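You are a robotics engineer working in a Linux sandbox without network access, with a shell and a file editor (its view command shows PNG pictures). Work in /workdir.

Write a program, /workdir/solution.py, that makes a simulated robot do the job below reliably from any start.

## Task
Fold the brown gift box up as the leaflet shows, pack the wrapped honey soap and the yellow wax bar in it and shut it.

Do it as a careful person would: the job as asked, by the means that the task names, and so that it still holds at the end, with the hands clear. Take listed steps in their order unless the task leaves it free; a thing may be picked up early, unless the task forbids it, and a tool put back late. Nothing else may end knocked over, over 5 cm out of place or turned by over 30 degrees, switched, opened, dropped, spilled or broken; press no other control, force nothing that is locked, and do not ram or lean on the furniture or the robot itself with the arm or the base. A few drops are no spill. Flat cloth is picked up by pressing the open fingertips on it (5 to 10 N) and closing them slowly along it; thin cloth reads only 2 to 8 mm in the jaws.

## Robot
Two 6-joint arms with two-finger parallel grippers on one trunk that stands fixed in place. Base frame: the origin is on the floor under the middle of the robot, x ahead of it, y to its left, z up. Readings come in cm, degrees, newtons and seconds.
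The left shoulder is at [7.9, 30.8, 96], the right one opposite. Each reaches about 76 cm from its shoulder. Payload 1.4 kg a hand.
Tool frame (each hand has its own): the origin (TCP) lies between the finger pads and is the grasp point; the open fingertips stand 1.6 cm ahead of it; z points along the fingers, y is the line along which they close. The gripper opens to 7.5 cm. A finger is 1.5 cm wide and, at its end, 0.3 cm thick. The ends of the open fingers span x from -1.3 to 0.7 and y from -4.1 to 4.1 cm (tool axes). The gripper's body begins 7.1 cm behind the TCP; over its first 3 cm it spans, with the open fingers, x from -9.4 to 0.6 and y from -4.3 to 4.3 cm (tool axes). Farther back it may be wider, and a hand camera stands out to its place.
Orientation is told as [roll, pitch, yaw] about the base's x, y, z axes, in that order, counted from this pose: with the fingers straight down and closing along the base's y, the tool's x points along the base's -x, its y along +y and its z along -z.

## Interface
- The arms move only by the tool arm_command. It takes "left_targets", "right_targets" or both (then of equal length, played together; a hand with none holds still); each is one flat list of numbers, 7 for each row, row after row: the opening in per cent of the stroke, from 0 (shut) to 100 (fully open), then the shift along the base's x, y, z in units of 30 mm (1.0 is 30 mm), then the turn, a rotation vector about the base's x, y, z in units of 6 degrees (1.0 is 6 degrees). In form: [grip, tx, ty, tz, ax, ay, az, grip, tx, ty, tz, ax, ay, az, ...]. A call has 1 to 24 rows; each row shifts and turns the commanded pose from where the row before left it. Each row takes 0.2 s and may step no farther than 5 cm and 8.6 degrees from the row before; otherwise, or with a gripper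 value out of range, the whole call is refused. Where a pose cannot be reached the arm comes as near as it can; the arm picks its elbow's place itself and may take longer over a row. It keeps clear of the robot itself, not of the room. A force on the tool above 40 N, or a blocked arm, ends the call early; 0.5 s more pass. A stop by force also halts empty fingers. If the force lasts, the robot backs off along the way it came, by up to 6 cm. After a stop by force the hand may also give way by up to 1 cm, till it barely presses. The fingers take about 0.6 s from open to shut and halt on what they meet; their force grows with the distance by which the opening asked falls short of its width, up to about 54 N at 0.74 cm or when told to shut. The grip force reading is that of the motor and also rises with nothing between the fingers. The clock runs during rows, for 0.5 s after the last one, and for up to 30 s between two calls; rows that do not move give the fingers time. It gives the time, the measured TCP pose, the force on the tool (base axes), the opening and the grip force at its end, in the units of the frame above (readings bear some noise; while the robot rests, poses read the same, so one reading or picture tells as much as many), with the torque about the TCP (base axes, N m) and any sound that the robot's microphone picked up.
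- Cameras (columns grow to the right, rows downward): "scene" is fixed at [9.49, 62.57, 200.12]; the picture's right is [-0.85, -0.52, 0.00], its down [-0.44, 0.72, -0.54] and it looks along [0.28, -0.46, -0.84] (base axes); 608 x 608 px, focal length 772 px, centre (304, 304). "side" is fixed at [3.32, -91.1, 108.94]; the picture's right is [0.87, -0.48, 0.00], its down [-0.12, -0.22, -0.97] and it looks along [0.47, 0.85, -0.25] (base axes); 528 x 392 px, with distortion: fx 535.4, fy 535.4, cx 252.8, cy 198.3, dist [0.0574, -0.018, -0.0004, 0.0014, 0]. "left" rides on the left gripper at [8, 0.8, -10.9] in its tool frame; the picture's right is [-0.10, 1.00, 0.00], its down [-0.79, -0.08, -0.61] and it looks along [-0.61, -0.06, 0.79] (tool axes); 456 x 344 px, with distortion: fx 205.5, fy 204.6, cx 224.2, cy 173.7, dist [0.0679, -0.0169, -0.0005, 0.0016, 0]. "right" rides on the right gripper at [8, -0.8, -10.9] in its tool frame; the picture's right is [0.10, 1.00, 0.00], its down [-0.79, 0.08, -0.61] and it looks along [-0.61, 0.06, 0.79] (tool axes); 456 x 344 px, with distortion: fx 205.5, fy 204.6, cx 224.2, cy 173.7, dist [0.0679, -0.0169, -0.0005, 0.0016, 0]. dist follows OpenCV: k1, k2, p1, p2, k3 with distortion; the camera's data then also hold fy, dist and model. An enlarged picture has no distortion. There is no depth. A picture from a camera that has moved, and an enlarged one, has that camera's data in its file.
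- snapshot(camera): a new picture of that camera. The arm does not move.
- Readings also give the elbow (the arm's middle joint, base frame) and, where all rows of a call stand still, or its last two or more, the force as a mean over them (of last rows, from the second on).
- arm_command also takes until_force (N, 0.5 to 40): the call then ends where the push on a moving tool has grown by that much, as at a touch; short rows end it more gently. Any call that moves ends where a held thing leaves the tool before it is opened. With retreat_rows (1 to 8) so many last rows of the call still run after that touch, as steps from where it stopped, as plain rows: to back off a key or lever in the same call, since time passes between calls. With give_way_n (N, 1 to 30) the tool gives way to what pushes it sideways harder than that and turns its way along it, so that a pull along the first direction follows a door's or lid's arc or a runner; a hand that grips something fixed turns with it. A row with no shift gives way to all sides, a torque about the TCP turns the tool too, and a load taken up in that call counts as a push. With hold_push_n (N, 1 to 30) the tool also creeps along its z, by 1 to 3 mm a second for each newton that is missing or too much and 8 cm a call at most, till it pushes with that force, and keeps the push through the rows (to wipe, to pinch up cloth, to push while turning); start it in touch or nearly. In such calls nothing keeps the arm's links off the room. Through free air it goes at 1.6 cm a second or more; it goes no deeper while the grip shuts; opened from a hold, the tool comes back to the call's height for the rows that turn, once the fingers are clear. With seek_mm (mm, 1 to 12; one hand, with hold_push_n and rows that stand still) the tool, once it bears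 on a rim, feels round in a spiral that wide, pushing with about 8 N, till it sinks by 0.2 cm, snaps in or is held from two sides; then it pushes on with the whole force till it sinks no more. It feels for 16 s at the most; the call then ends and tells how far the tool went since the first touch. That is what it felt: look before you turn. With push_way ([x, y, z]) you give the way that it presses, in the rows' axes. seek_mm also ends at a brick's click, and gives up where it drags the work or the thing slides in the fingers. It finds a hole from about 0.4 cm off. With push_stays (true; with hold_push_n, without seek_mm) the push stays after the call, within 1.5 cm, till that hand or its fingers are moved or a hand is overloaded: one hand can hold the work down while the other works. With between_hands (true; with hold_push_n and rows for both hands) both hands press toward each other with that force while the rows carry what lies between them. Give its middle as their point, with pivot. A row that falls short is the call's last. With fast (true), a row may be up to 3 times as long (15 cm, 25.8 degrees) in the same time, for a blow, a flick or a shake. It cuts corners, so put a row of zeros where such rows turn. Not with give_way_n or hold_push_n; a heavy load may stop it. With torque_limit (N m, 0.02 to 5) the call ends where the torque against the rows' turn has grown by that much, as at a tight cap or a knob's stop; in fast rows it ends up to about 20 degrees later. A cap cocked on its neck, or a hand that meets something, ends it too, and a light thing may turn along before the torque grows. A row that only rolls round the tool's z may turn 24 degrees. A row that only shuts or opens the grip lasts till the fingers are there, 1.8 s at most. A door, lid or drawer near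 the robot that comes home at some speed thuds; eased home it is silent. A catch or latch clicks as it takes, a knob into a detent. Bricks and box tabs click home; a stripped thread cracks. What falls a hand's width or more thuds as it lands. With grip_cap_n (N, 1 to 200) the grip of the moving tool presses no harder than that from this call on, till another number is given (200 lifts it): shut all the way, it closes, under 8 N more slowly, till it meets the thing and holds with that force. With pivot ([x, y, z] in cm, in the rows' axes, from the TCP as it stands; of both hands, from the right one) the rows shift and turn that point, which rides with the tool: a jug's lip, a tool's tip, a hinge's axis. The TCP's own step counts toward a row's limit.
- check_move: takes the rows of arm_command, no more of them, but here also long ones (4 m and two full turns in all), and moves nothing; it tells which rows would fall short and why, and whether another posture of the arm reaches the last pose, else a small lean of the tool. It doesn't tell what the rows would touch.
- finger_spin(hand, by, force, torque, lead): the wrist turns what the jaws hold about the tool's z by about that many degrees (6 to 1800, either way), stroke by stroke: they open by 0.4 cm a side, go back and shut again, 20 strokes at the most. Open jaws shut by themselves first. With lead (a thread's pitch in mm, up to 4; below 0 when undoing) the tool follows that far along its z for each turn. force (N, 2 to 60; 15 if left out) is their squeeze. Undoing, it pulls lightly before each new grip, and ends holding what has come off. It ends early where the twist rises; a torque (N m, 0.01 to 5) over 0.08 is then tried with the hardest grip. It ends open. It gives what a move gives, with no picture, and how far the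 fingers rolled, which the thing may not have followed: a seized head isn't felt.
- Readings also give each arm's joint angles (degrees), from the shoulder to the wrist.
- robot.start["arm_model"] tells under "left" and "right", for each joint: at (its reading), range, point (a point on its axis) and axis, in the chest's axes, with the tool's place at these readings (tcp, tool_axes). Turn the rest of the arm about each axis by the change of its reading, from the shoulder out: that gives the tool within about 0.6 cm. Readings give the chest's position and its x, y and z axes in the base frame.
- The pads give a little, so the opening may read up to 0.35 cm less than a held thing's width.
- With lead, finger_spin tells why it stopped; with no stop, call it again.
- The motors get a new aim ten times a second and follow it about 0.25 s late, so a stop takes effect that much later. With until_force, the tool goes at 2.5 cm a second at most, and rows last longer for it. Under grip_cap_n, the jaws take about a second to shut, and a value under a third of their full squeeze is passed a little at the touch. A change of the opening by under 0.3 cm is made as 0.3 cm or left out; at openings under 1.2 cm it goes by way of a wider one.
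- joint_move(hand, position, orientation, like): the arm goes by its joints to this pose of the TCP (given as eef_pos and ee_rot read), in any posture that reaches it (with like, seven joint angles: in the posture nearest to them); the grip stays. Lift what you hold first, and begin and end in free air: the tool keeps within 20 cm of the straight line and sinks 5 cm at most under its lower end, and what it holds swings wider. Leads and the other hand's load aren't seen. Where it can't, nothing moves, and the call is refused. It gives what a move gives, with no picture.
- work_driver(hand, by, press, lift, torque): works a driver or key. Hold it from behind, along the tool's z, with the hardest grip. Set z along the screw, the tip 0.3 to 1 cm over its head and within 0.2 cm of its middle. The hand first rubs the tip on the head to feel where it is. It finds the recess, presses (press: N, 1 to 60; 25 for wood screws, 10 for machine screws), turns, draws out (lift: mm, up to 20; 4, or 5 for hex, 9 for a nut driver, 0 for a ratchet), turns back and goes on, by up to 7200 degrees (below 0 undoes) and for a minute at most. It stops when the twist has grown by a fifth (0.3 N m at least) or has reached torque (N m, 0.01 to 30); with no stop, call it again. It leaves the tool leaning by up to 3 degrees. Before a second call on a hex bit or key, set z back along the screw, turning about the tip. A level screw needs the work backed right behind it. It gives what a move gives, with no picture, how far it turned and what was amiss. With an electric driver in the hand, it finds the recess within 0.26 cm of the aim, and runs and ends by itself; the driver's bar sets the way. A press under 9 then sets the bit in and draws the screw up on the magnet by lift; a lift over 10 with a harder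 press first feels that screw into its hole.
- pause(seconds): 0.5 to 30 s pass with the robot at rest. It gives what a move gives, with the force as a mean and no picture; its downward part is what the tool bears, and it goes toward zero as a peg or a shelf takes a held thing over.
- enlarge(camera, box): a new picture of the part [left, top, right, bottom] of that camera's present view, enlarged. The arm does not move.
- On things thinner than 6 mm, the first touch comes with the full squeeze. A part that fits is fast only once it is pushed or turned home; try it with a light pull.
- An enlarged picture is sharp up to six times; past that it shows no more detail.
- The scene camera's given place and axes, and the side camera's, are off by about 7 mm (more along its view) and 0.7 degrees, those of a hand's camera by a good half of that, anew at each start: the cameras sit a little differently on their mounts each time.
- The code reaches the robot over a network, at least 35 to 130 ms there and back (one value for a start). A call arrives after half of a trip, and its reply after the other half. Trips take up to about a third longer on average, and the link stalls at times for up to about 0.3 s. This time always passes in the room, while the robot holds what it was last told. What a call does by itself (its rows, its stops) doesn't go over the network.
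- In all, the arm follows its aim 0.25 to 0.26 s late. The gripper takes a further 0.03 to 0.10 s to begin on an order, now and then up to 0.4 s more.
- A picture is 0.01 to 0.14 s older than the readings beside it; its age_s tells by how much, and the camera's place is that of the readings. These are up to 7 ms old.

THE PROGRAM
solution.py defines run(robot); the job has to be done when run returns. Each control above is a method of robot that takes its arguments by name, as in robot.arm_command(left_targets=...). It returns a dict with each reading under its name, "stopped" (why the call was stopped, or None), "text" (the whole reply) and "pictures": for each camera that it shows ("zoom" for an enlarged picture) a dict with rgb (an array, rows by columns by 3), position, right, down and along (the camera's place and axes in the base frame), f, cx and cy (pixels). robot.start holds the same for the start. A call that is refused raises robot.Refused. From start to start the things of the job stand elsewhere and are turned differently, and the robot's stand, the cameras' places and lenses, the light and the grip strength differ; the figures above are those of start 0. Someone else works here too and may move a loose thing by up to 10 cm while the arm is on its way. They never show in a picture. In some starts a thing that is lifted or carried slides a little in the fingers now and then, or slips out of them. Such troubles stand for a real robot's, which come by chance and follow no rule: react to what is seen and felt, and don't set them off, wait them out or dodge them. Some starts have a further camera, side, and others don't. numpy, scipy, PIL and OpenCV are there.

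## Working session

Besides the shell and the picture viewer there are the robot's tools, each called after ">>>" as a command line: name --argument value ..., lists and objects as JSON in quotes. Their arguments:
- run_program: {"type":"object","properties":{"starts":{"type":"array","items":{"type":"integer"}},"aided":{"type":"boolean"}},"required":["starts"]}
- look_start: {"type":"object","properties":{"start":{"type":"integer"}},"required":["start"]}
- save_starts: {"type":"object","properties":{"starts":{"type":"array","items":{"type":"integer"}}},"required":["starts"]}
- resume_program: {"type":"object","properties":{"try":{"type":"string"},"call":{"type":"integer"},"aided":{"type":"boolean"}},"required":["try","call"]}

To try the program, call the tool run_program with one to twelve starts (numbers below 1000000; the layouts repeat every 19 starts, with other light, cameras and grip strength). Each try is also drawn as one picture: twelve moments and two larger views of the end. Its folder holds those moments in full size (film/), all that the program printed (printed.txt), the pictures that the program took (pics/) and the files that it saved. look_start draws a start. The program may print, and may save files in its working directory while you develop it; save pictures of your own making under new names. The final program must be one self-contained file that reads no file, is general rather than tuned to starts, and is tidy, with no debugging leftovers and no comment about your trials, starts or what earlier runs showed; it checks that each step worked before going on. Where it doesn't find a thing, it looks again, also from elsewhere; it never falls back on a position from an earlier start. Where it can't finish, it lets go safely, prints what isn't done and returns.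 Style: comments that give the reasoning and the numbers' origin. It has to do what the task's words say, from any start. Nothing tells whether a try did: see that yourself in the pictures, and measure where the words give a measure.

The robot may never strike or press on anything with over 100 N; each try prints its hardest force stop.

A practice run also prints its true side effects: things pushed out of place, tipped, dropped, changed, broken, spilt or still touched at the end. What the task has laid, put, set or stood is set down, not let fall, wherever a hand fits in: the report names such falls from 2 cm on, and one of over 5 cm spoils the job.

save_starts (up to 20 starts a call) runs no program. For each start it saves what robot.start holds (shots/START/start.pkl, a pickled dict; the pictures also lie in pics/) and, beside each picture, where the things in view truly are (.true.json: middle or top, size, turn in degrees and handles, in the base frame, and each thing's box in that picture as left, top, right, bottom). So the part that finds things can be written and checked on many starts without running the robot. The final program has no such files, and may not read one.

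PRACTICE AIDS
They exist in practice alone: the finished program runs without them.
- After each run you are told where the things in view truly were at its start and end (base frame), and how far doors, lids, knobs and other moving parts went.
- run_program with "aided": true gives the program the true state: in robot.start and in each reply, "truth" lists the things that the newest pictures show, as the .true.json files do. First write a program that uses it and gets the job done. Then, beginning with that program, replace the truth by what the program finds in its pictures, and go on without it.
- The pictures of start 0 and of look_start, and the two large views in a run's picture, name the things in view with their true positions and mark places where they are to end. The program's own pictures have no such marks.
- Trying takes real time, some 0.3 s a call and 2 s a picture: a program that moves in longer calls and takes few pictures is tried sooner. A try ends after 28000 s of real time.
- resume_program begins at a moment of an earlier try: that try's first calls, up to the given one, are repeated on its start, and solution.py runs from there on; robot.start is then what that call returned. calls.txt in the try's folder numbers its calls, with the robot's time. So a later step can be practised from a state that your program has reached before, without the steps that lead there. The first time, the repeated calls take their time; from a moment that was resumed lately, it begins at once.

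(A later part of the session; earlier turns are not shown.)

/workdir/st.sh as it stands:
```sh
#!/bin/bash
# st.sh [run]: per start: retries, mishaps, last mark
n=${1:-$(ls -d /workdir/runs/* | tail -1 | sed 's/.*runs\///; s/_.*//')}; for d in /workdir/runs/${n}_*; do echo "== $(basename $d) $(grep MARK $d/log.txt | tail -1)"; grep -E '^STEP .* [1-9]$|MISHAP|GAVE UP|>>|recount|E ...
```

>>> run_program --starts '[344,341,348,349,350,351,352,353,354,355]' --aided true

```text
start 344: the program ran to its end; ended at 1275 s after 762 calls; force stops 0; side effects: none; picture: runs/114_start344/film.png
truly, at the start (base frame, cm): brown gift box middle [37.4, -2.8, 74.1], turned -103.0 degrees; wrapped honey soap middle [39.5, 24.8, 75.0], turned -9.0 degrees; brown gift box inside top [37.8, -2.9, 74.3], turned -103.0 degrees; yellow wax bar middle [48.8, -34.9, 74.8], turned 13.0 degrees; brown gift box left front ear middle [31.7, 10.2, 74.1], turned to -0.0 degrees (shut 90.0, open 0.0); brown gift box right inner wall middle [33.2, -21.7, 74.1], turned to 0.0 degrees (shut 90.0, open 0.0); brown gift box right wall top middle [33.9, -18.4, 74.1], turned to 0.0 degrees (shut 90.0, open 0.0); brown gift box left outer wall middle [40.2, 9.4, 74.1], turned to -0.0 degrees (shut 90.0, open 0.0); brown gift box right outer wall middle [34.7, -15.0, 74.1], turned to -0.0 degrees (shut 90.0, open 0.0); brown gift box left wall top middle [40.9, 12.8, 74.1], turned to 0.0 degrees (shut 90.0, open 0.0); brown gift box right back ear middle [43.1, -15.7, 74.1], turned to 0.0 degrees (shut 90.0, open 0.0); brown gift box left inner wall middle [41.7, 16.2, 74.1], turned to 0.0 degrees (shut 90.0, open 0.0); brown gift box front wall middle [29.1, -0.9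, 74.1], turned to 0.0 degrees (shut 90.0, open 0.0); brown gift box right front ear middle [26.7, -12.0, 74.1], turned to -0.0 degrees (shut 90.0, open 0.0); brown gift box left back ear middle [48.1, 6.5, 74.1], turned to 0.0 degrees (shut 90.0, open 0.0); brown gift box right lid wing middle [51.7, -16.8, 74.1], turned to 0.0 degrees (shut 90.0, open 0.0)
truly, at the end (base frame, cm): brown gift box middle [27.7, -2.2, 74.1], turned -111.0 degrees; wrapped honey soap middle [30.2, 0.7, 75.3], turned -21.0 degrees; brown gift box inside top [28.1, -2.4, 74.3], turned -111.0 degrees; yellow wax bar middle [27.5, -4.4, 75.1], turned -26.0 degrees; brown gift box right lid wing middle [27.8, -11.0, 85.8], turned to 89.8 degrees (shut 90.0, open 0.0); brown gift box tuck flap middle [32.6, -4.1, 93.7], turned to 9.5 degrees (shut 90.0, open 0.0); brown gift box right wall top middle [24.5, -10.7, 80.5], turned to 81.6 degrees (shut 90.0, open 0.0); brown gift box right back ear middle [27.4, -11.7, 77.2], turned to 89.5 degrees (shut 90.0, open 0.0); brown gift box lid middle [32.9, -4.2, 85.7], turned to -0.7 degrees (shut 90.0, open 0.0); brown gift box left lid wing middle [36.6, 5.7, 85.7], turned to 0.1 degrees (shut 90.0, open 0.0); brown gift box right outer wall middle [24.4, -11.0, 77.3], turned to 89.6 degrees (shut 90.0, open 0.0); brown gift box right inner wall middle [24.7, -10.3, 77.5], turned to 97.6 degrees (shut 90.0, open 0.0); brown gift box left wall top middle [30.9, 6.2, 80.5], turned to 84.4 degrees (shut 90.0, open 0.0); brown gift box left front ear middle [28.0, 7.3, 77.2], turned to 89.5 degrees (shut 90.0, open 0.0); brown gift box left outer wall middle [31.0, 6.5, 77.3], turned to 89.6 degrees (shut 90.0, open 0.0); brown gift box right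 front ear middle [21.7, -9.6, 77.2], turned to 89.5 degrees (shut 90.0, open 0.0)
truly, parts that move: brown gift box left front ear turns from 90 (shut) to 0 (open) degrees: -0 at the start, -8.1 to 145.1 on the way, 89.5 at the end; brown gift box right inner wall turns from 90 (shut) to 0 (open) degrees: 0 at the start, -0.1 to 111.7 on the way, 97.6 at the end; brown gift box right wall top turns from 90 (shut) to 0 (open) degrees: 0 at the start, -0.2 to 99 on the way, 81.6 at the end; brown gift box left outer wall turns from 90 (shut) to 0 (open) degrees: -0 at the start, -0 to 90.4 on the way, 89.6 at the end; brown gift box right outer wall turns from 90 (shut) to 0 (open) degrees: -0 at the start, -0 to 90.4 on the way, 89.6 at the end; brown gift box left wall top turns from 90 (shut) to 0 (open) degrees: 0 at the start, 0 to 99 on the way, 84.4 at the end; brown gift box right back ear turns from 90 (shut) to 0 (open) degrees: 0 at the start, -25.2 to 141.3 on the way, 89.5 at the end; brown gift box left inner wall turns from 90 (shut) to 0 (open) degrees: 0 at the start, 0 to 99.6 on the way, 94.9 at the end
Trying to fold the left wing: the fingers missed the card.
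Trying to fold the left wing: the fingers missed the card.
Trying to fold the left wing: the fingers missed the card.
Trying to fold the left wing: the fingers missed the card.
Trying to fold the left wing: the fingers missed the card.
Trying to fold the left wing: the fingers missed the card.
Trying to fold the left wing: the fingers missed the card.
Not done: could not fold the left wing; the steps after that were left undone.

start 341: the program ran to its end; ended at 1243 s after 671 calls; force stops 0; side effects: none; picture: runs/114_start341/film.png
truly, at the start (base frame, cm): brown gift box middle [31.5, 3.9, 74.1], turned -142.0 degrees; wrapped honey soap middle [26.1, 34.9, 75.0], turned -174.0 degrees; brown gift box inside top [31.7, 3.6, 74.3], turned -142.0 degrees; yellow wax bar middle [26.7, -25.9, 74.8], turned 35.0 degrees; brown gift box right back ear middle [27.6, -9.7, 74.1], turned to 0.0 degrees (shut 90.0, open 0.0); brown gift box right outer wall middle [21.6, -3.7, 74.1], turned to -0.0 degrees (shut 90.0, open 0.0); brown gift box front wall middle [26.3, 10.6, 74.1], turned to 0.0 degrees (shut 90.0, open 0.0); brown gift box left front ear middle [35.4, 17.5, 74.1], turned to -0.0 degrees (shut 90.0, open 0.0); brown gift box right wall top middle [18.8, -5.9, 74.1], turned to 0.0 degrees (shut 90.0, open 0.0); brown gift box right inner wall middle [16.1, -8.0, 74.1], turned to 0.0 degrees (shut 90.0, open 0.0); brown gift box back wall middle [36.7, -2.9, 74.1], turned to -0.0 degrees (shut 90.0, open 0.0); brown gift box right lid wing middle [33.5, -16.0, 74.1], turned to 0.0 degrees (shut 90.0, open 0.0); brown gift box left outer wall middle [41.4, 11.5, 74.1], turned to -0.0 degrees (shut 90.0, open 0.0); brown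 gift box right front ear middle [17.3, 3.6, 74.1], turned to -0.0 degrees (shut 90.0, open 0.0); brown gift box left wall top middle [44.1, 13.6, 74.1], turned to 0.0 degrees (shut 90.0, open 0.0); brown gift box lid middle [41.8, -9.5, 74.1], turned to -0.0 degrees (shut 90.0, open 0.0)
truly, at the end (base frame, cm): brown gift box middle [37.2, 0.0, 74.1], turned -91.0 degrees; wrapped honey soap middle [38.0, 2.9, 75.3], turned 179.0 degrees; brown gift box inside top [37.6, 0.0, 74.3], turned -91.0 degrees; yellow wax bar middle [38.0, -3.4, 75.1], turned -1.0 degrees; brown gift box left wall top middle [37.3, 9.0, 80.5], turned to 82.3 degrees (shut 90.0, open 0.0); brown gift box right wall top middle [37.1, -9.0, 80.5], turned to 83.1 degrees (shut 90.0, open 0.0); brown gift box left outer wall middle [37.4, 9.3, 77.3], turned to 89.6 degrees (shut 90.0, open 0.0); brown gift box left front ear middle [34.3, 9.0, 77.2], turned to 89.5 degrees (shut 90.0, open 0.0); brown gift box left inner wall middle [37.3, 8.6, 77.4], turned to 97.0 degrees (shut 90.0, open 0.0); brown gift box right outer wall middle [37.1, -9.4, 77.3], turned to 89.6 degrees (shut 90.0, open 0.0); brown gift box right front ear middle [34.0, -9.0, 77.2], turned to 89.5 degrees (shut 90.0, open 0.0); brown gift box left back ear middle [40.3, 8.9, 77.1], turned to 89.5 degrees (shut 90.0, open 0.0); brown gift box left lid wing middle [37.5, 7.7, 78.0], turned to 102.6 degrees (shut 90.0, open 0.0); brown gift box right inner wall middle [37.1, -8.7, 77.4], turned to 96.2 degrees (shut 90.0, open 0.0); brown gift box right back ear middle [40.0, -9.1, 77.1], turned to 89.5 degrees (shut 90.0, open 0.0); brown gift box right lid wing middle [37.2, -7.7, 78.0], turned to 102.9 degrees (shut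 90.0, open 0.0)
truly, parts that move: brown gift box right back ear turns from 90 (shut) to 0 (open) degrees: 0 at the start, -21.9 to 139.9 on the way, 89.5 at the end; brown gift box right outer wall turns from 90 (shut) to 0 (open) degrees: -0 at the start, -0 to 90.4 on the way, 89.6 at the end; brown gift box front wall turns from 90 (shut) to 0 (open) degrees: 0 at the start, 0 to 139.5 on the way, 89.4 at the end; brown gift box left front ear turns from 90 (shut) to 0 (open) degrees: -0 at the start, -9.4 to 148.9 on the way, 89.5 at the end; brown gift box right wall top turns from 90 (shut) to 0 (open) degrees: 0 at the start, 0 to 99.2 on the way, 83.1 at the end; brown gift box right inner wall turns from 90 (shut) to 0 (open) degrees: 0 at the start, 0 to 110.4 on the way, 96.2 at the end; brown gift box back wall turns from 90 (shut) to 0 (open) degrees: -0 at the start, -0.1 to 144.3 on the way, 91 at the end; brown gift box right lid wing turns from 90 (shut) to 0 (open) degrees: 0 at the start, 0 to 171.9 on the way, 102.9 at the end
The box is folded, packed and shut.

start 348: the program ran to its end; ended at 1299 s after 695 calls; force stops 0; side effects: none; picture: runs/114_start348/film.png
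truly, at the start (base frame, cm): brown gift box middle [39.5, 9.1, 74.1], turned -88.0 degrees; wrapped honey soap middle [51.4, 29.1, 75.0], turned -164.0 degrees; brown gift box inside top [39.9, 9.1, 74.3], turned -88.0 degrees; yellow wax bar middle [60.0, -10.8, 74.8], turned -43.0 degrees; brown gift box left inner wall middle [38.9, 28.5, 74.1], turned to 0.0 degrees (shut 90.0, open 0.0); brown gift box left wall top middle [39.0, 25.1, 74.1], turned to 0.0 degrees (shut 90.0, open 0.0); brown gift box right inner wall middle [40.0, -10.3, 74.1], turned to 0.0 degrees (shut 90.0, open 0.0); brown gift box left front ear middle [30.7, 20.2, 74.1], turned to -0.0 degrees (shut 90.0, open 0.0); brown gift box left outer wall middle [39.1, 21.6, 74.1], turned to -0.0 degrees (shut 90.0, open 0.0)
truly, at the end (base frame, cm): brown gift box middle [37.4, 0.5, 74.1], turned -91.0 degrees; wrapped honey soap middle [38.1, 3.3, 75.3], turned 179.0 degrees; brown gift box inside top [37.8, 0.5, 74.3], turned -91.0 degrees; yellow wax bar middle [38.2, -3.1, 75.1], turned -3.0 degrees; brown gift box left wall top middle [37.6, 9.5, 80.5], turned to 81.6 degrees (shut 90.0, open 0.0); brown gift box right wall top middle [37.1, -8.5, 80.5], turned to 82.7 degrees (shut 90.0, open 0.0); brown gift box left outer wall middle [37.6, 9.8, 77.3], turned to 89.6 degrees (shut 90.0, open 0.0); brown gift box left front ear middle [34.6, 9.6, 77.2], turned to 89.5 degrees (shut 90.0, open 0.0); brown gift box left inner wall middle [37.6, 9.1, 77.5], turned to 97.6 degrees (shut 90.0, open 0.0); brown gift box right outer wall middle [37.1, -8.8, 77.3], turned to 89.6 degrees (shut 90.0, open 0.0); brown gift box left back ear middle [40.6, 9.4, 77.1], turned to 89.5 degrees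 (shut 90.0, open 0.0); brown gift box right front ear middle [34.1, -8.4, 77.2], turned to 89.5 degrees (shut 90.0, open 0.0); brown gift box left lid wing middle [37.7, 8.2, 78.0], turned to 103.1 degrees (shut 90.0, open 0.0); brown gift box right inner wall middle [37.2, -8.1, 77.4], turned to 96.6 degrees (shut 90.0, open 0.0); brown gift box right back ear middle [40.1, -8.6, 77.1], turned to 89.5 degrees (shut 90.0, open 0.0); brown gift box right lid wing middle [37.3, -7.2, 78.0], turned to 103.0 degrees (shut 90.0, open 0.0)
truly, parts that move: brown gift box left inner wall turns from 90 (shut) to 0 (open) degrees: 0 at the start, 0 to 110.5 on the way, 97.6 at the end; brown gift box left wall top turns from 90 (shut) to 0 (open) degrees: 0 at the start, 0 to 99.4 on the way, 81.6 at the end; brown gift box right inner wall turns from 90 (shut) to 0 (open) degrees: 0 at the start, 0 to 110.6 on the way, 96.6 at the end; brown gift box left front ear turns from 90 (shut) to 0 (open) degrees: -0 at the start, -9.3 to 146.2 on the way, 89.5 at the end; brown gift box left outer wall turns from 90 (shut) to 0 (open) degrees: -0 at the start, -0.1 to 90.4 on the way, 89.6 at the end; brown gift box left back ear turns from 90 (shut) to 0 (open) degrees: 0 at the start, -23.1 to 139.7 on the way, 89.5 at the end; brown gift box left lid wing turns from 90 (shut) to 0 (open) degrees: 0 at the start, 0 to 172 on the way, 103.1 at the end; brown gift box front wall turns from 90 (shut) to 0 (open) degrees: 0 at the start, 0 to 139.4 on the way, 89.2 at the end
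The box is folded, packed and shut.

start 349: the program ran to its end; ended at 1247 s after 667 calls; force stops 0; side effects: none; picture: runs/114_start349/film.png
truly, at the start (base frame, cm): brown gift box middle [45.3, 1.1, 74.1], turned -137.0 degrees; wrapped honey soap middle [45.3, 24.6, 75.0], turned 4.0 degrees; brown gift box inside top [45.6, 0.8, 74.3], turned -137.0 degrees; yellow wax bar middle [41.9, -31.4, 74.8], turned 127.0 degrees; brown gift box right inner wall middle [31.2, -12.2, 74.1], turned to 0.0 degrees (shut 90.0, open 0.0); brown gift box right wall top middle [33.7, -9.9, 74.1], turned to 0.0 degrees (shut 90.0, open 0.0); brown gift box right back ear middle [42.8, -12.8, 74.1], turned to 0.0 degrees (shut 90.0, open 0.0); brown gift box right outer wall middle [36.2, -7.5, 74.1], turned to -0.0 degrees (shut 90.0, open 0.0); brown gift box right lid wing middle [49.3, -18.4, 74.1], turned to 0.0 degrees (shut 90.0, open 0.0); brown gift box right front ear middle [31.3, -0.6, 74.1], turned to -0.0 degrees (shut 90.0, open 0.0); brown gift box back wall middle [51.2, -5.1, 74.1], turned to -0.0 degrees (shut 90.0, open 0.0); brown gift box lid middle [56.9, -11.2, 74.1], turned to -0.0 degrees (shut 90.0, open 0.0); brown gift box front wall middle [39.5, 7.3, 74.1], turned to 0.0 degrees (shut 90.0, open 0.0); brown gift box tuck flap middle [62.4, -17.0, 74.1], turned to -0.0 degrees (shut 90.0, open 0.0); brown gift box left back ear middle [59.4, 2.8, 74.1], turned to 0.0 degrees (shut 90.0, open 0.0); brown gift box left lid wing middle [64.6, -4.0, 74.1], turned to 0.0 degrees (shut 90.0, open 0.0)
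truly, at the end (base frame, cm): brown gift box middle [37.7, -0.1, 74.1], turned -93.0 degrees; wrapped honey soap middle [38.7, 2.5, 75.3], turned -4.0 degrees; brown gift box inside top [38.1, -0.1, 74.3], turned -93.0 degrees; yellow wax bar middle [38.1, -3.6, 75.1], turned 177.0 degrees; brown gift box right wall top middle [37.2, -9.1, 80.5], turned to 82.5 degrees (shut 90.0, open 0.0); brown gift box left wall top middle [38.2, 8.9, 80.5], turned to 81.8 degrees (shut 90.0, open 0.0); brown gift box right outer wall middle [37.2, -9.4, 77.3], turned to 89.6 degrees (shut 90.0, open 0.0); brown gift box right front ear middle [34.2, -8.9, 77.2], turned to 89.5 degrees (shut 90.0, open 0.0); brown gift box right inner wall middle [37.2, -8.7, 77.4], turned to 96.8 degrees (shut 90.0, open 0.0); brown gift box left front ear middle [35.1, 9.1, 77.2], turned to 89.5 degrees (shut 90.0, open 0.0); brown gift box left outer wall middle [38.2, 9.2, 77.3], turned to 89.6 degrees (shut 90.0, open 0.0); brown gift box right back ear middle [40.2, -9.3, 77.1], turned to 89.5 degrees (shut 90.0, open 0.0); brown gift box right lid wing middle [37.4, -7.8, 78.0], turned to 102.4 degrees (shut 90.0, open 0.0); brown gift box left inner wall middle [38.1, 8.5, 77.5], turned to 97.5 degrees (shut 90.0, open 0.0); brown gift box left back ear middle [41.1, 8.7, 77.1], turned to 89.5 degrees (shut 90.0, open 0.0); brown gift box left lid wing middle [38.2, 7.6, 78.0], turned to 102.6 degrees (shut 90.0, open 0.0)
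truly, parts that move: brown gift box right inner wall turns from 90 (shut) to 0 (open) degrees: 0 at the start, 0 to 111.2 on the way, 96.8 at the end; brown gift box right wall top turns from 90 (shut) to 0 (open) degrees: 0 at the start, -0.1 to 98.1 on the way, 82.5 at the end; brown gift box right back ear turns from 90 (shut) to 0 (open) degrees: 0 at the start, -18.2 to 140.5 on the way, 89.5 at the end; brown gift box right outer wall turns from 90 (shut) to 0 (open) degrees: -0 at the start, -0.6 to 90.4 on the way, 89.6 at the end; brown gift box right lid wing turns from 90 (shut) to 0 (open) degrees: 0 at the start, 0 to 172 on the way, 102.4 at the end; brown gift box right front ear turns from 90 (shut) to 0 (open) degrees: -0 at the start, -5.6 to 149.2 on the way, 89.5 at the end; brown gift box back wall turns from 90 (shut) to 0 (open) degrees: -0 at the start, -0.1 to 142.9 on the way, 91.2 at the end; brown gift box lid turns from 90 (shut) to 0 (open) degrees: -0 at the start, -5.7 to 91.3 on the way, 91.3 at the end
The box is folded, packed and shut.

start 350: the program ran to its end; ended at 1194 s after 638 calls; force stops 0; side effects: none; picture: runs/114_start350/film.png
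truly, at the start (base frame, cm): brown gift box middle [35.2, 5.3, 74.1], turned 145.0 degrees; wrapped honey soap middle [23.9, 24.6, 75.0], turned 136.0 degrees; brown gift box inside top [35.0, 5.0, 74.3], turned 145.0 degrees; yellow wax bar middle [34.9, -36.4, 74.8], turned 172.0 degrees; brown gift box left lid wing middle [34.3, -14.6, 74.1], turned to 0.0 degrees (shut 90.0, open 0.0); brown gift box right outer wall middle [24.9, 12.4, 74.1], turned to -0.0 degrees (shut 90.0, open 0.0); brown gift box right front ear middle [30.6, 18.7, 74.1], turned to -0.0 degrees (shut 90.0, open 0.0); brown gift box front wall middle [40.0, 12.3, 74.1], turned to 0.0 degrees (shut 90.0, open 0.0); brown gift box lid middle [25.6, -8.6, 74.1], turned to -0.0 degrees (shut 90.0, open 0.0); brown gift box right wall top middle [22.0, 14.4, 74.1], turned to -0.0 degrees (shut 90.0, open 0.0); brown gift box tuck flap middle [21.1, -15.3, 74.1], turned to -0.0 degrees (shut 90.0, open 0.0); brown gift box right back ear middle [21.1, 4.8, 74.1], turned to 0.0 degrees (shut 90.0, open 0.0); brown gift box left back ear middle [39.8, -8.1, 74.1], turned to 0.0 degrees (shut 90.0, open 0.0); brown gift box back wall middle [30.4, -1.7, 74.1], turned to -0.0 degrees (shut 90.0, open 0.0); brown gift box right inner wall middle [19.2, 16.3, 74.1], turned to 0.0 degrees (shut 90.0, open 0.0); brown gift box left front ear middle [49.4, 5.8, 74.1], turned to -0.0 degrees (shut 90.0, open 0.0)
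truly, at the end (base frame, cm): brown gift box middle [37.7, -0.3, 74.1], turned -90.0 degrees; wrapped honey soap middle [38.9, 2.1, 75.3], turned 179.0 degrees; brown gift box inside top [38.1, -0.3, 74.3], turned -90.0 degrees; yellow wax bar middle [38.5, -3.8, 75.1], turned -180.0 degrees; brown gift box left wall top middle [37.6, 8.7, 80.5], turned to 82.9 degrees (shut 90.0, open 0.0); brown gift box right wall top middle [37.7, -9.4, 80.5], turned to 82.5 degrees (shut 90.0, open 0.0); brown gift box left outer wall middle [37.6, 9.0, 77.3], turned to 89.6 degrees (shut 90.0, open 0.0); brown gift box right outer wall middle [37.7, -9.7, 77.3], turned to 89.6 degrees (shut 90.0, open 0.0); brown gift box left front ear middle [34.6, 8.7, 77.2], turned to 89.5 degrees (shut 90.0, open 0.0); brown gift box right front ear middle [34.7, -9.4, 77.2], turned to 89.5 degrees (shut 90.0, open 0.0); brown gift box left inner wall middle [37.6, 8.3, 77.4], turned to 96.4 degrees (shut 90.0, open 0.0); brown gift box right inner wall middle [37.7, -9.0, 77.4], turned to 96.8 degrees (shut 90.0, open 0.0); brown gift box left back ear middle [40.6, 8.7, 77.1], turned to 89.5 degrees (shut 90.0, open 0.0); brown gift box right back ear middle [40.7, -9.3, 77.1], turned to 89.5 degrees (shut 90.0, open 0.0); brown gift box left lid wing middle [37.7, 7.4, 77.9], turned to 101.2 degrees (shut 90.0, open 0.0); brown gift box right lid wing middle [37.8, -8.1, 77.9], turned to 100.5 degrees (shut 90.0, open 0.0)
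truly, parts that move: brown gift box left lid wing turns from 90 (shut) to 0 (open) degrees: 0 at the start, 0 to 168.8 on the way, 101.2 at the end; brown gift box right outer wall turns from 90 (shut) to 0 (open) degrees: -0 at the start, -0 to 90.4 on the way, 89.6 at the end; brown gift box right front ear turns from 90 (shut) to 0 (open) degrees: -0 at the start, -7.8 to 146.9 on the way, 89.5 at the end; brown gift box front wall turns from 90 (shut) to 0 (open) degrees: 0 at the start, 0 to 138.7 on the way, 89.2 at the end; brown gift box lid turns from 90 (shut) to 0 (open) degrees: -0 at the start, -5.5 to 91.4 on the way, 91.4 at the end; brown gift box right wall top turns from 90 (shut) to 0 (open) degrees: -0 at the start, -0 to 99 on the way, 82.5 at the end; brown gift box tuck flap turns from 90 (shut) to 0 (open) degrees: -0 at the start, -0 to 115.3 on the way, 88.2 at the end; brown gift box right back ear turns from 90 (shut) to 0 (open) degrees: 0 at the start, -25.1 to 142.9 on the way, 89.5 at the end
The box is folded, packed and shut.

start 351: the simulator could not run this start; take another

start 352: the program ran to its end; ended at 1248 s after 650 calls; force stops 0; side effects: none; picture: runs/114_start352/film.png
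truly, at the start (base frame, cm): brown gift box middle [39.4, -8.2, 74.1], turned -35.0 degrees; wrapped honey soap middle [35.3, 37.8, 75.0], turned 149.0 degrees; brown gift box inside top [39.6, -7.8, 74.3], turned -35.0 degrees; yellow wax bar middle [39.8, -30.2, 74.8], turned 74.0 degrees; brown gift box right front ear middle [43.9, -21.6, 74.1], turned to -0.0 degrees (shut 90.0, open 0.0); brown gift box left lid wing middle [40.5, 11.8, 74.1], turned to 0.0 degrees (shut 90.0, open 0.0); brown gift box front wall middle [34.5, -15.1, 74.1], turned to 0.0 degrees (shut 90.0, open 0.0)
truly, at the end (base frame, cm): brown gift box middle [37.9, 0.5, 74.1], turned -90.0 degrees; wrapped honey soap middle [38.4, 3.1, 75.3], turned 180.0 degrees; brown gift box inside top [38.3, 0.5, 74.3], turned -90.0 degrees; yellow wax bar middle [38.6, -2.9, 75.1], turned 0.0 degrees; brown gift box left wall top middle [37.8, 9.5, 80.5], turned to 81.1 degrees (shut 90.0, open 0.0); brown gift box right wall top middle [37.9, -8.5, 80.5], turned to 81.9 degrees (shut 90.0, open 0.0); brown gift box left outer wall middle [37.8, 9.9, 77.3], turned to 89.6 degrees (shut 90.0, open 0.0); brown gift box left front ear middle [34.8, 9.5, 77.2], turned to 89.5 degrees (shut 90.0, open 0.0); brown gift box left inner wall middle [37.8, 9.2, 77.5], turned to 98.2 degrees (shut 90.0, open 0.0); brown gift box left back ear middle [40.8, 9.5, 77.1], turned to 89.5 degrees (shut 90.0, open 0.0); brown gift box right outer wall middle [37.9, -8.8, 77.3], turned to 89.6 degrees (shut 90.0, open 0.0); brown gift box left lid wing middle [38.0, 8.3, 77.9], turned to 101.4 degrees (shut 90.0, open 0.0); brown gift box right front ear middle [34.8, -8.5, 77.2], turned to 89.5 degrees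 (shut 90.0, open 0.0); brown gift box right inner wall middle [37.9, -8.1, 77.4], turned to 97.4 degrees (shut 90.0, open 0.0); brown gift box right back ear middle [40.8, -8.5, 77.1], turned to 89.5 degrees (shut 90.0, open 0.0); brown gift box right lid wing middle [38.0, -7.2, 77.9], turned to 101.7 degrees (shut 90.0, open 0.0)
truly, parts that move: brown gift box right front ear turns from 90 (shut) to 0 (open) degrees: -0 at the start, -8.3 to 149.4 on the way, 89.5 at the end; brown gift box left lid wing turns from 90 (shut) to 0 (open) degrees: 0 at the start, 0 to 169.2 on the way, 101.4 at the end; brown gift box front wall turns from 90 (shut) to 0 (open) degrees: 0 at the start, 0 to 138.9 on the way, 89.3 at the end; brown gift box tuck flap turns from 90 (shut) to 0 (open) degrees: -0 at the start, -0 to 115.2 on the way, 88.2 at the end; brown gift box left back ear turns from 90 (shut) to 0 (open) degrees: 0 at the start, -24.5 to 141.1 on the way, 89.5 at the end; brown gift box lid turns from 90 (shut) to 0 (open) degrees: -0 at the start, -4.8 to 91.4 on the way, 91.4 at the end; brown gift box left inner wall turns from 90 (shut) to 0 (open) degrees: 0 at the start, -0.1 to 112.1 on the way, 98.2 at the end; brown gift box left wall top turns from 90 (shut) to 0 (open) degrees: 0 at the start, -0.1 to 99.4 on the way, 81.1 at the end
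The box is folded, packed and shut.

start 353: the simulator could not run this start; take another

start 354: the program ran to its end; ended at 1195 s after 646 calls; force stops 0; side effects: none; picture: runs/114_start354/film.png
truly, at the start (base frame, cm): brown gift box middle [36.1, 12.3, 74.1], turned 79.0 degrees; wrapped honey soap middle [51.8, 46.3, 75.0], turned 100.0 degrees; brown gift box inside top [35.7, 12.4, 74.3], turned 79.0 degrees; yellow wax bar middle [45.2, -20.5, 74.8], turned 93.0 degrees; brown gift box left inner wall middle [32.3, -6.7, 74.1], turned to 0.0 degrees (shut 90.0, open 0.0); brown gift box left wall top middle [33.0, -3.3, 74.1], turned to 0.0 degrees (shut 90.0, open 0.0); brown gift box left back ear middle [25.6, 2.8, 74.1], turned to 0.0 degrees (shut 90.0, open 0.0); brown gift box left outer wall middle [33.7, 0.1, 74.1], turned to -0.0 degrees (shut 90.0, open 0.0); brown gift box left lid wing middle [17.4, 5.3, 74.1], turned to 0.0 degrees (shut 90.0, open 0.0); brown gift box left front ear middle [42.1, -0.5, 74.1], turned to -0.0 degrees (shut 90.0, open 0.0); brown gift box back wall middle [27.7, 14.0, 74.1], turned to -0.0 degrees (shut 90.0, open 0.0); brown gift box lid middle [19.5, 15.6, 74.1], turned to -0.0 degrees (shut 90.0, open 0.0); brown gift box front wall middle [44.5, 10.7, 74.1], turned to 0.0 degrees (shut 90.0, open 0.0); brown gift box tuck flap middle [11.6, 17.2, 74.1], turned to -0.0 degrees (shut 90.0, open 0.0); brown gift box right back ear middle [30.1, 25.1, 74.1], turned to 0.0 degrees (shut 90.0, open 0.0); brown gift box right lid wing middle [21.5, 26.0, 74.1], turned to 0.0 degrees (shut 90.0, open 0.0)
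truly, at the end (base frame, cm): brown gift box middle [37.6, 0.6, 74.1], turned -91.0 degrees; wrapped honey soap middle [38.0, 3.3, 75.3], turned 179.0 degrees; brown gift box inside top [38.0, 0.6, 74.3], turned -91.0 degrees; yellow wax bar middle [38.3, -2.9, 75.1], turned 178.0 degrees; brown gift box left wall top middle [37.7, 9.6, 80.5], turned to 82.7 degrees (shut 90.0, open 0.0); brown gift box left outer wall middle [37.7, 9.9, 77.3], turned to 89.6 degrees (shut 90.0, open 0.0); brown gift box left front ear middle [34.7, 9.6, 77.2], turned to 89.5 degrees (shut 90.0, open 0.0); brown gift box right wall top middle [37.4, -8.5, 80.5], turned to 82.4 degrees (shut 90.0, open 0.0); brown gift box left inner wall middle [37.7, 9.2, 77.4], turned to 96.6 degrees (shut 90.0, open 0.0); brown gift box left back ear middle [40.7, 9.5, 77.1], turned to 89.5 degrees (shut 90.0, open 0.0); brown gift box left lid wing middle [37.8, 8.2, 78.0], turned to 102.8 degrees (shut 90.0, open 0.0); brown gift box right outer wall middle [37.4, -8.8, 77.3], turned to 89.6 degrees (shut 90.0, open 0.0); brown gift box right front ear middle [34.4, -8.4, 77.2], turned to 89.5 degrees (shut 90.0, open 0.0); brown gift box right inner wall middle [37.4, -8.1, 77.4], turned to 96.9 degrees (shut 90.0, open 0.0); brown gift box right back ear middle [40.4, -8.5, 77.1], turned to 89.5 degrees (shut 90.0, open 0.0); brown gift box right lid wing middle [37.6, -7.1, 78.0], turned to 102.9 degrees (shut 90.0, open 0.0)
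truly, parts that move: brown gift box left inner wall turns from 90 (shut) to 0 (open) degrees: 0 at the start, -0.6 to 111 on the way, 96.6 at the end; brown gift box left wall top turns from 90 (shut) to 0 (open) degrees: 0 at the start, -0.8 to 99.3 on the way, 82.7 at the end; brown gift box left back ear turns from 90 (shut) to 0 (open) degrees: 0 at the start, -24.5 to 141.8 on the way, 89.5 at the end; brown gift box left outer wall turns from 90 (shut) to 0 (open) degrees: -0 at the start, -0 to 90.4 on the way, 89.6 at the end; brown gift box left lid wing turns from 90 (shut) to 0 (open) degrees: 0 at the start, 0 to 171.9 on the way, 102.8 at the end; brown gift box left front ear turns from 90 (shut) to 0 (open) degrees: -0 at the start, -7.1 to 147.7 on the way, 89.5 at the end; brown gift box back wall turns from 90 (shut) to 0 (open) degrees: -0 at the start, -0.1 to 145.3 on the way, 91.2 at the end; brown gift box lid turns from 90 (shut) to 0 (open) degrees: -0 at the start, -5.7 to 91.4 on the way, 91.4 at the end
The box is folded, packed and shut.

start 355: the program ran to its end; ended at 1225 s after 648 calls; force stops 0; side effects: none; picture: runs/114_start355/film.png
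truly, at the start (base frame, cm): brown gift box middle [44.0, 3.5, 74.1], turned -138.0 degrees; wrapped honey soap middle [61.5, 36.3, 75.0], turned -55.0 degrees; brown gift box inside top [44.2, 3.2, 74.3], turned -138.0 degrees; yellow wax bar middle [34.6, -28.5, 74.8], turned 78.0 degrees; brown gift box right inner wall middle [29.6, -9.5, 74.1], turned to 0.0 degrees (shut 90.0, open 0.0); brown gift box right wall top middle [32.1, -7.2, 74.1], turned to 0.0 degrees (shut 90.0, open 0.0); brown gift box right outer wall middle [34.7, -4.9, 74.1], turned to -0.0 degrees (shut 90.0, open 0.0); brown gift box right back ear middle [41.2, -10.3, 74.1], turned to 0.0 degrees (shut 90.0, open 0.0); brown gift box right front ear middle [29.9, 2.1, 74.1], turned to -0.0 degrees (shut 90.0, open 0.0); brown gift box right lid wing middle [47.6, -16.1, 74.1], turned to 0.0 degrees (shut 90.0, open 0.0); brown gift box back wall middle [49.7, -2.8, 74.1], turned to -0.0 degrees (shut 90.0, open 0.0); brown gift box front wall middle [38.2, 9.8, 74.1], turned to 0.0 degrees (shut 90.0, open 0.0); brown gift box lid middle [55.4, -9.0, 74.1], turned to -0.0 degrees (shut 90.0, open 0.0); brown gift box tuck flap middle [60.8, -14.9, 74.1], turned to -0.0 degrees (shut 90.0, open 0.0); brown gift box left back ear middle [58.0, 5.0, 74.1], turned to 0.0 degrees (shut 90.0, open 0.0); brown gift box left outer wall middle [53.2, 12.0, 74.1], turned to -0.0 degrees (shut 90.0, open 0.0)
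truly, at the end (base frame, cm): brown gift box middle [37.4, -0.1, 74.1], turned -91.0 degrees; wrapped honey soap middle [37.5, 2.9, 75.3], turned -1.0 degrees; brown gift box inside top [37.8, -0.1, 74.3], turned -91.0 degrees; yellow wax bar middle [38.0, -3.4, 75.1], turned -1.0 degrees; brown gift box left wall top middle [37.6, 8.9, 80.5], turned to 83.4 degrees (shut 90.0, open 0.0); brown gift box right wall top middle [37.3, -9.1, 80.5], turned to 81.6 degrees (shut 90.0, open 0.0); brown gift box left outer wall middle [37.6, 9.2, 77.3], turned to 89.6 degrees (shut 90.0, open 0.0); brown gift box right outer wall middle [37.2, -9.5, 77.3], turned to 89.6 degrees (shut 90.0, open 0.0); brown gift box left front ear middle [34.6, 9.0, 77.2], turned to 89.5 degrees (shut 90.0, open 0.0); brown gift box right front ear middle [34.2, -9.1, 77.2], turned to 89.5 degrees (shut 90.0, open 0.0); brown gift box left inner wall middle [37.6, 8.5, 77.4], turned to 95.9 degrees (shut 90.0, open 0.0); brown gift box right inner wall middle [37.3, -8.8, 77.5], turned to 97.6 degrees (shut 90.0, open 0.0); brown gift box right back ear middle [40.2, -9.2, 77.1], turned to 89.5 degrees (shut 90.0, open 0.0); brown gift box left back ear middle [40.6, 8.8, 77.1], turned to 89.5 degrees (shut 90.0, open 0.0); brown gift box left lid wing middle [37.7, 7.7, 77.9], turned to 100.2 degrees (shut 90.0, open 0.0); brown gift box right lid wing middle [37.4, -7.8, 78.0], turned to 102.0 degrees (shut 90.0, open 0.0)
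truly, parts that move: brown gift box right inner wall turns from 90 (shut) to 0 (open) degrees: 0 at the start, 0 to 111.1 on the way, 97.6 at the end; brown gift box right wall top turns from 90 (shut) to 0 (open) degrees: 0 at the start, 0 to 98.7 on the way, 81.6 at the end; brown gift box right outer wall turns from 90 (shut) to 0 (open) degrees: -0 at the start, -0.1 to 90.4 on the way, 89.6 at the end; brown gift box right back ear turns from 90 (shut) to 0 (open) degrees: 0 at the start, -23 to 139.1 on the way, 89.5 at the end; brown gift box right front ear turns from 90 (shut) to 0 (open) degrees: -0 at the start, -8 to 145.9 on the way, 89.5 at the end; brown gift box right lid wing turns from 90 (shut) to 0 (open) degrees: 0 at the start, 0 to 170.7 on the way, 102 at the end; brown gift box back wall turns from 90 (shut) to 0 (open) degrees: -0 at the start, -0.1 to 144.7 on the way, 91.2 at the end; brown gift box front wall turns from 90 (shut) to 0 (open) degrees: 0 at the start, 0 to 138.8 on the way, 89.2 at the end
The box is folded, packed and shut.
```

```bash
cd /workdir && ./st.sh 114; grep -n "MARK\|die\|Trying\|box" runs/114_start344/log.txt | head -150
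```

```text
== 114_start341 MARK shut call 671 t 1242.40 cpu 90
  >> 385 stopped in row 1 (right hand): the held thing left the tool; the commanded pose is now the measured one
recount right 0.0 0.0 -0.2
recount left 0.3 -0.1 0.1
  >> 443 stopped in row 1 (left hand): the held thing left the tool; the commanded pose is now the measured one
recount left 0.1 -0.1 0.2
recount right 0.0 0.3 0.2
STEP pack the soap and the wax bar 1
PEEK end 671 37.2 0.0 -91.0 0.0 Rwi=103 Lwi=103
== 114_start344 MARK wingR call 613 t 1077.70 cpu 90
STEP pack the soap and the wax bar 1
STEP fold the right wing 1
MISHAP 618 the fingers missed the card
STEP fold the left wing 1
MISHAP 638 the fingers missed the card
STEP fold the left wing 2
MISHAP 658 the fingers missed the card
STEP fold the left wing 3
MISHAP 679 the fingers missed the card
STEP fold the left wing 4
MISHAP 700 the fingers missed the card
STEP fold the left wing 5
MISHAP 721 the fingers missed the card
STEP fold the left wing 6
MISHAP 742 the fingers missed the card
GAVE UP fold the left wing
== 114_start348 MARK shut call 695 t 1297.60 cpu 101
  >> 390 stopped in row 1 (right hand): the held thing left the tool; the commanded pose is now the measured one
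recount right 0.0 0.0 0.1
recount left 0.2 -0.2 0.2
  >> 455 stopped in row 1 (left hand): the held thing left the tool; the commanded pose is now the measured one
recount left 0.0 -0.1 0.2
recount right 0.2 0.1 0.2
STEP pack the soap and the wax bar 1
PEEK end 695 37.4 0.5 -91.0 0.0 Rwi=103 Lwi=103
== 114_start349 MARK shut call 667 t 1245.80 cpu 92
  >> 382 stopped in row 1 (right hand): the held thing left the tool; the commanded pose is now the measured one
recount right 0.2 0.1 0.0
recount left 0.3 -0.2 0.1
  >> 440 stopped in row 1 (left hand): the held thing left the tool; the commanded pose is now the measured one
recount left 0.1 0.0 0.2
recount right 0.3 0.1 0.3
STEP pack the soap and the wax bar 1
PEEK end 667 37.7 -0.1 -93.0 0.0 Rwi=102 Lwi=103
== 114_start350 MARK shut call 638 t 1193.40 cpu 89
STEP pack the soap and the wax bar 1
PEEK end 638 37.7 -0.3 -90.0 0.0 Rwi=100 Lwi=101
== 114_start351 
== 114_start352 MARK shut call 650 t 1247.10 cpu 92
  >> 352 stopped in row 1 (right hand): the held thing left the tool; the commanded pose is now the measured one
recount right 0.1 -0.1 0.3
recount left 0.5 -0.4 0.2
STEP pack the soap and the wax bar 1
PEEK end 650 37.9 0.5 -90.0 0.0 Rwi=102 Lwi=101
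== 114_start353 
== 114_start354 MARK shut call 646 t 1194.10 cpu 90
STEP pack the soap and the wax bar 1
PEEK end 646 37.6 0.6 -91.0 0.0 Rwi=103 Lwi=103
== 114_start355 MARK shut call 648 t 1223.70 cpu 88
STEP pack the soap and the wax bar 1
PEEK end 648 37.4 -0.1 -91.0 0.0 Rwi=102 Lwi=100
2:fit1 c25 s q0.94/285 box 37.1 -4.7 -103 (err -0.3 -1.9 0)
3:fit2 c25 l q0.94/194 box 36.8 -4.1 -103 (err -0.6 -1.3 0)
4:fit3 c25 l q0.93/151 box 36.3 -4.0 -103 (err -1.1 -1.2 0)
14:fit38 c99 lrs q0.95/774 box 36.6 -3.1 -103 (err -0.8 -0.3 0)
16:fit39 c107 lrs q0.93/435 box 33.8 -1.3 -137 (err -0.8 -0.3 -0)
18:fit40 c115 lrs q0.96/327 box 33.0 -0.5 -173 (err -0.9 -0.3 -0)
20:fit41 c123 lrs q0.95/351 box 33.1 0.1 178 (err -0.8 -0.3 -0)
23:MARK A call 174 t 203.60 cpu 60
26:fit67 c186 lrs q0.93/504 box 33.1 -0.0 178 (err -0.8 -0.3 0) tuck=11[10]
27:fit68 c199 lrs q0.93/229 box 33.1 0.0 178 (err -0.8 -0.4 0) back=71[71]
30:fit69 c218 lrs q0.93/419 box 33.1 0.1 178 (err -0.8 -0.4 0) back=86[86] Rbaea=-0[-12] Lbaea=-7[-12]
31:MARK back call 218 t 315.30 cpu 63
33:fit70 c225 lrs q0.86/346 box 33.2 0.1 178 (err -0.7 -0.2 -0 tilt 10) floor=9 back=70[72] Rbaea=0[-12]
35:fit71 c250 lrs q0.90/403 box 33.1 -0.0 178 (err -0.8 -0.3 -1) front=83[83] back=69[71] Rbaea=-0[-12]
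36:MARK front call 250 t 395.80 cpu 65
37:STEP turn the box 0
38:fit72 c263 lrs q0.91/809 box 37.8 -0.2 -90 (err -0.7 -0.2 -0) front=82 back=68 lid=8 Rbaea=-9[-12]
39:MARK B call 263 t 420.50 cpu 67
42:fit73 c278 lrs q0.93/618 box 37.7 -0.4 -90 (err -0.8 -0.4 -0) front=76[76] back=67[73] Rfrea=86[88]
44:fit74 c289 lrs q0.94/487 box 37.8 -0.4 -90 (err -0.7 -0.4 -0) front=76[76] back=68[76] Rbaea=76[84]
45:fit75 c296 lrs q0.90/654 box 37.7 -0.3 -90 (err -0.9 -0.3 -0) front=77 back=67 Rbaea=76[84]
46:MARK earsR call 296 t 517.40 cpu 70
49:fit76 c311 lrs q0.95/586 box 37.8 -0.2 -90 (err -0.7 -0.2 0) front=76[77] back=68[76] Rbaea=76[84] Lfrea=86[87]
51:fit77 c322 lrs q0.93/495 box 37.8 -0.2 -90 (err -0.7 -0.2 0) front=76[77] back=68[76] Rbaea=76[84] Lbaea=80[85] Lwi=5[0]
52:fit78 c329 lrs q0.93/633 box 37.8 -0.3 -90 (err -0.7 -0.3 -0) front=77 back=67 Rbaea=79[84] Lwi=6[0]
53:MARK ears call 329 t 613.70 cpu 74
55:fit79 c343 lrs q0.83/452 box 38.0 0.1 -90 (err -0.8 -0.2 -1) front=87[87] back=67[75] Rbaea=78[84] Rou=3[4]
56:fit80 c350 lrs q0.88/483 box 37.9 -0.0 -89 (err -0.9 -0.3 -0) front=87[87] back=66[75] lid=14[-1] Rou=37 Lbaea=79[85] Lwi=6[0]
57:fit81 c357 lrs q0.96/491 box 38.0 0.0 -89 (err -0.8 -0.3 -0) front=87[87] back=84[87] lid=5[1]
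59:PEEK die 370 38.8 0.3 -89.0 0.0 front=87 back=87 Rfrea=90 Rbaea=90 Rou=90 Rto=99 Rin=59 Lfrea=87 Lbaea=85
60:die gap 0.86 41.40 -0.3 -0.0 -0.5
63:fit82 c390 lrs q0.95/697 box 38.0 0.1 -89 (err -0.8 -0.2 -0) front=87 back=86 Rbaea=75[90]
64:fit83 c393 lrs q0.96/696 box 38.0 0.1 -89 (err -0.8 -0.2 -0) front=87 back=86
65:MARK right call 393 t 721.40 cpu 80
67:fit84 c407 lrs q0.97/443 box 38.4 -0.2 -90 (err -0.7 -0.2 0) Lou=4[5]
68:fit85 c414 lrs q0.96/478 box 38.4 -0.2 -90 (err -0.7 -0.2 -0) Lfrea=81[87] Lou=39
70:PEEK die 427 39.1 0.0 -90.0 0.0 front=90 back=88 Rfrea=90 Rbaea=90 Rou=90 Rto=81 Rin=98 Lfrea=90 Lbaea=90 Lou=90 Lto=99 Lin=60
72:die gap 0.86 55.20 0.0 0.0 -0.3
74:fit86 c447 lrs q0.98/681 box 41.3 2.8 -88 (err -0.7 -0.2 -0) Lfrea=80[90] Lbaea=82[90]
75:fit87 c450 lrs q0.98/665 box 41.3 2.8 -88 (err -0.7 -0.2 0) front=89 back=87
76:MARK tray call 450 t 810.60 cpu 83
78:fit88 c464 lrs q0.94/421 box 38.2 -0.0 -90 (err -0.7 -0.2 -1)
79:fit89 c471 lrs q0.98/704 box 38.2 -0.0 -90 (err -0.7 -0.2 -1)
81:fit92 c486 lrs q0.94/486 box 38.2 -0.0 -90 (err -0.7 -0.2 -1)
82:fit93 c501 lrs q0.97/674 box 38.2 -0.0 -90 (err -0.7 -0.2 -1)
84:fit96 c506 lrs q0.98/700 box 38.2 -0.0 -90 (err -0.7 -0.2 -1)
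87:fit99 c522 lrs q0.93/460 box 38.2 -0.0 -90 (err -0.7 -0.2 -1)
88:fit100 c537 lrs q0.91/605 box 39.4 -0.7 -82 (err -0.7 -0.3 -0)
91:fit105 c542 lrs q0.98/632 box 39.5 -0.6 -82 (err -0.6 -0.2 -0)
92:MARK packed call 542 t 938.40 cpu 86
94:fit106 c555 lrs q0.94/437 box 37.8 0.0 -89 (err -0.7 -0.3 -0 tilt 2)
95:fit107 c559 lrs q0.95/408 box 37.8 0.2 -89 (err -0.6 -0.2 -0)
105:fit108 c582 lrs q0.98/713 box 38.0 0.2 -89 (err -0.7 -0.2 -0) Rwi=64[71]
107:fit109 c592 lrs q0.98/427 box 38.1 0.2 -89 (err -0.7 -0.2 -0)
115:fit110 c613 lrs q0.98/699 box 38.3 0.3 -89 (err -0.7 -0.2 -0) Rwi=104[104]
116:MARK wingR call 613 t 1077.70 cpu 90
120:fit111 c631 lrs q0.98/721 box 37.1 -0.3 -92 (err -0.7 -0.2 -0) Rwi=103[92] Lwi=0[0]
124:fit112 c651 lrs q0.99/672 box 35.8 -0.8 -96 (err -0.7 -0.3 -1) Rwi=98[92] Lwi=-0[0]
128:fit113 c671 lrs q0.98/701 box 34.4 -1.2 -100 (err -0.7 -0.2 0) Lwi=-1[0]
132:fit114 c692 lrs q0.98/727 box 32.7 -1.6 -102 (err -0.8 -0.3 -0) Lwi=-0[0]
136:fit115 c713 lrs q0.98/737 box 31.0 -2.0 -104 (err -0.8 -0.3 0) Lwi=1[0]
140:fit116 c734 lrs q0.98/627 box 29.2 -2.3 -107 (err -0.8 -0.3 -0) Lwi=1[0]
144:fit117 c755 lrs q0.98/539 box 26.9 -2.5 -111 (err -0.8 -0.3 0) Lwi=1[0]
```

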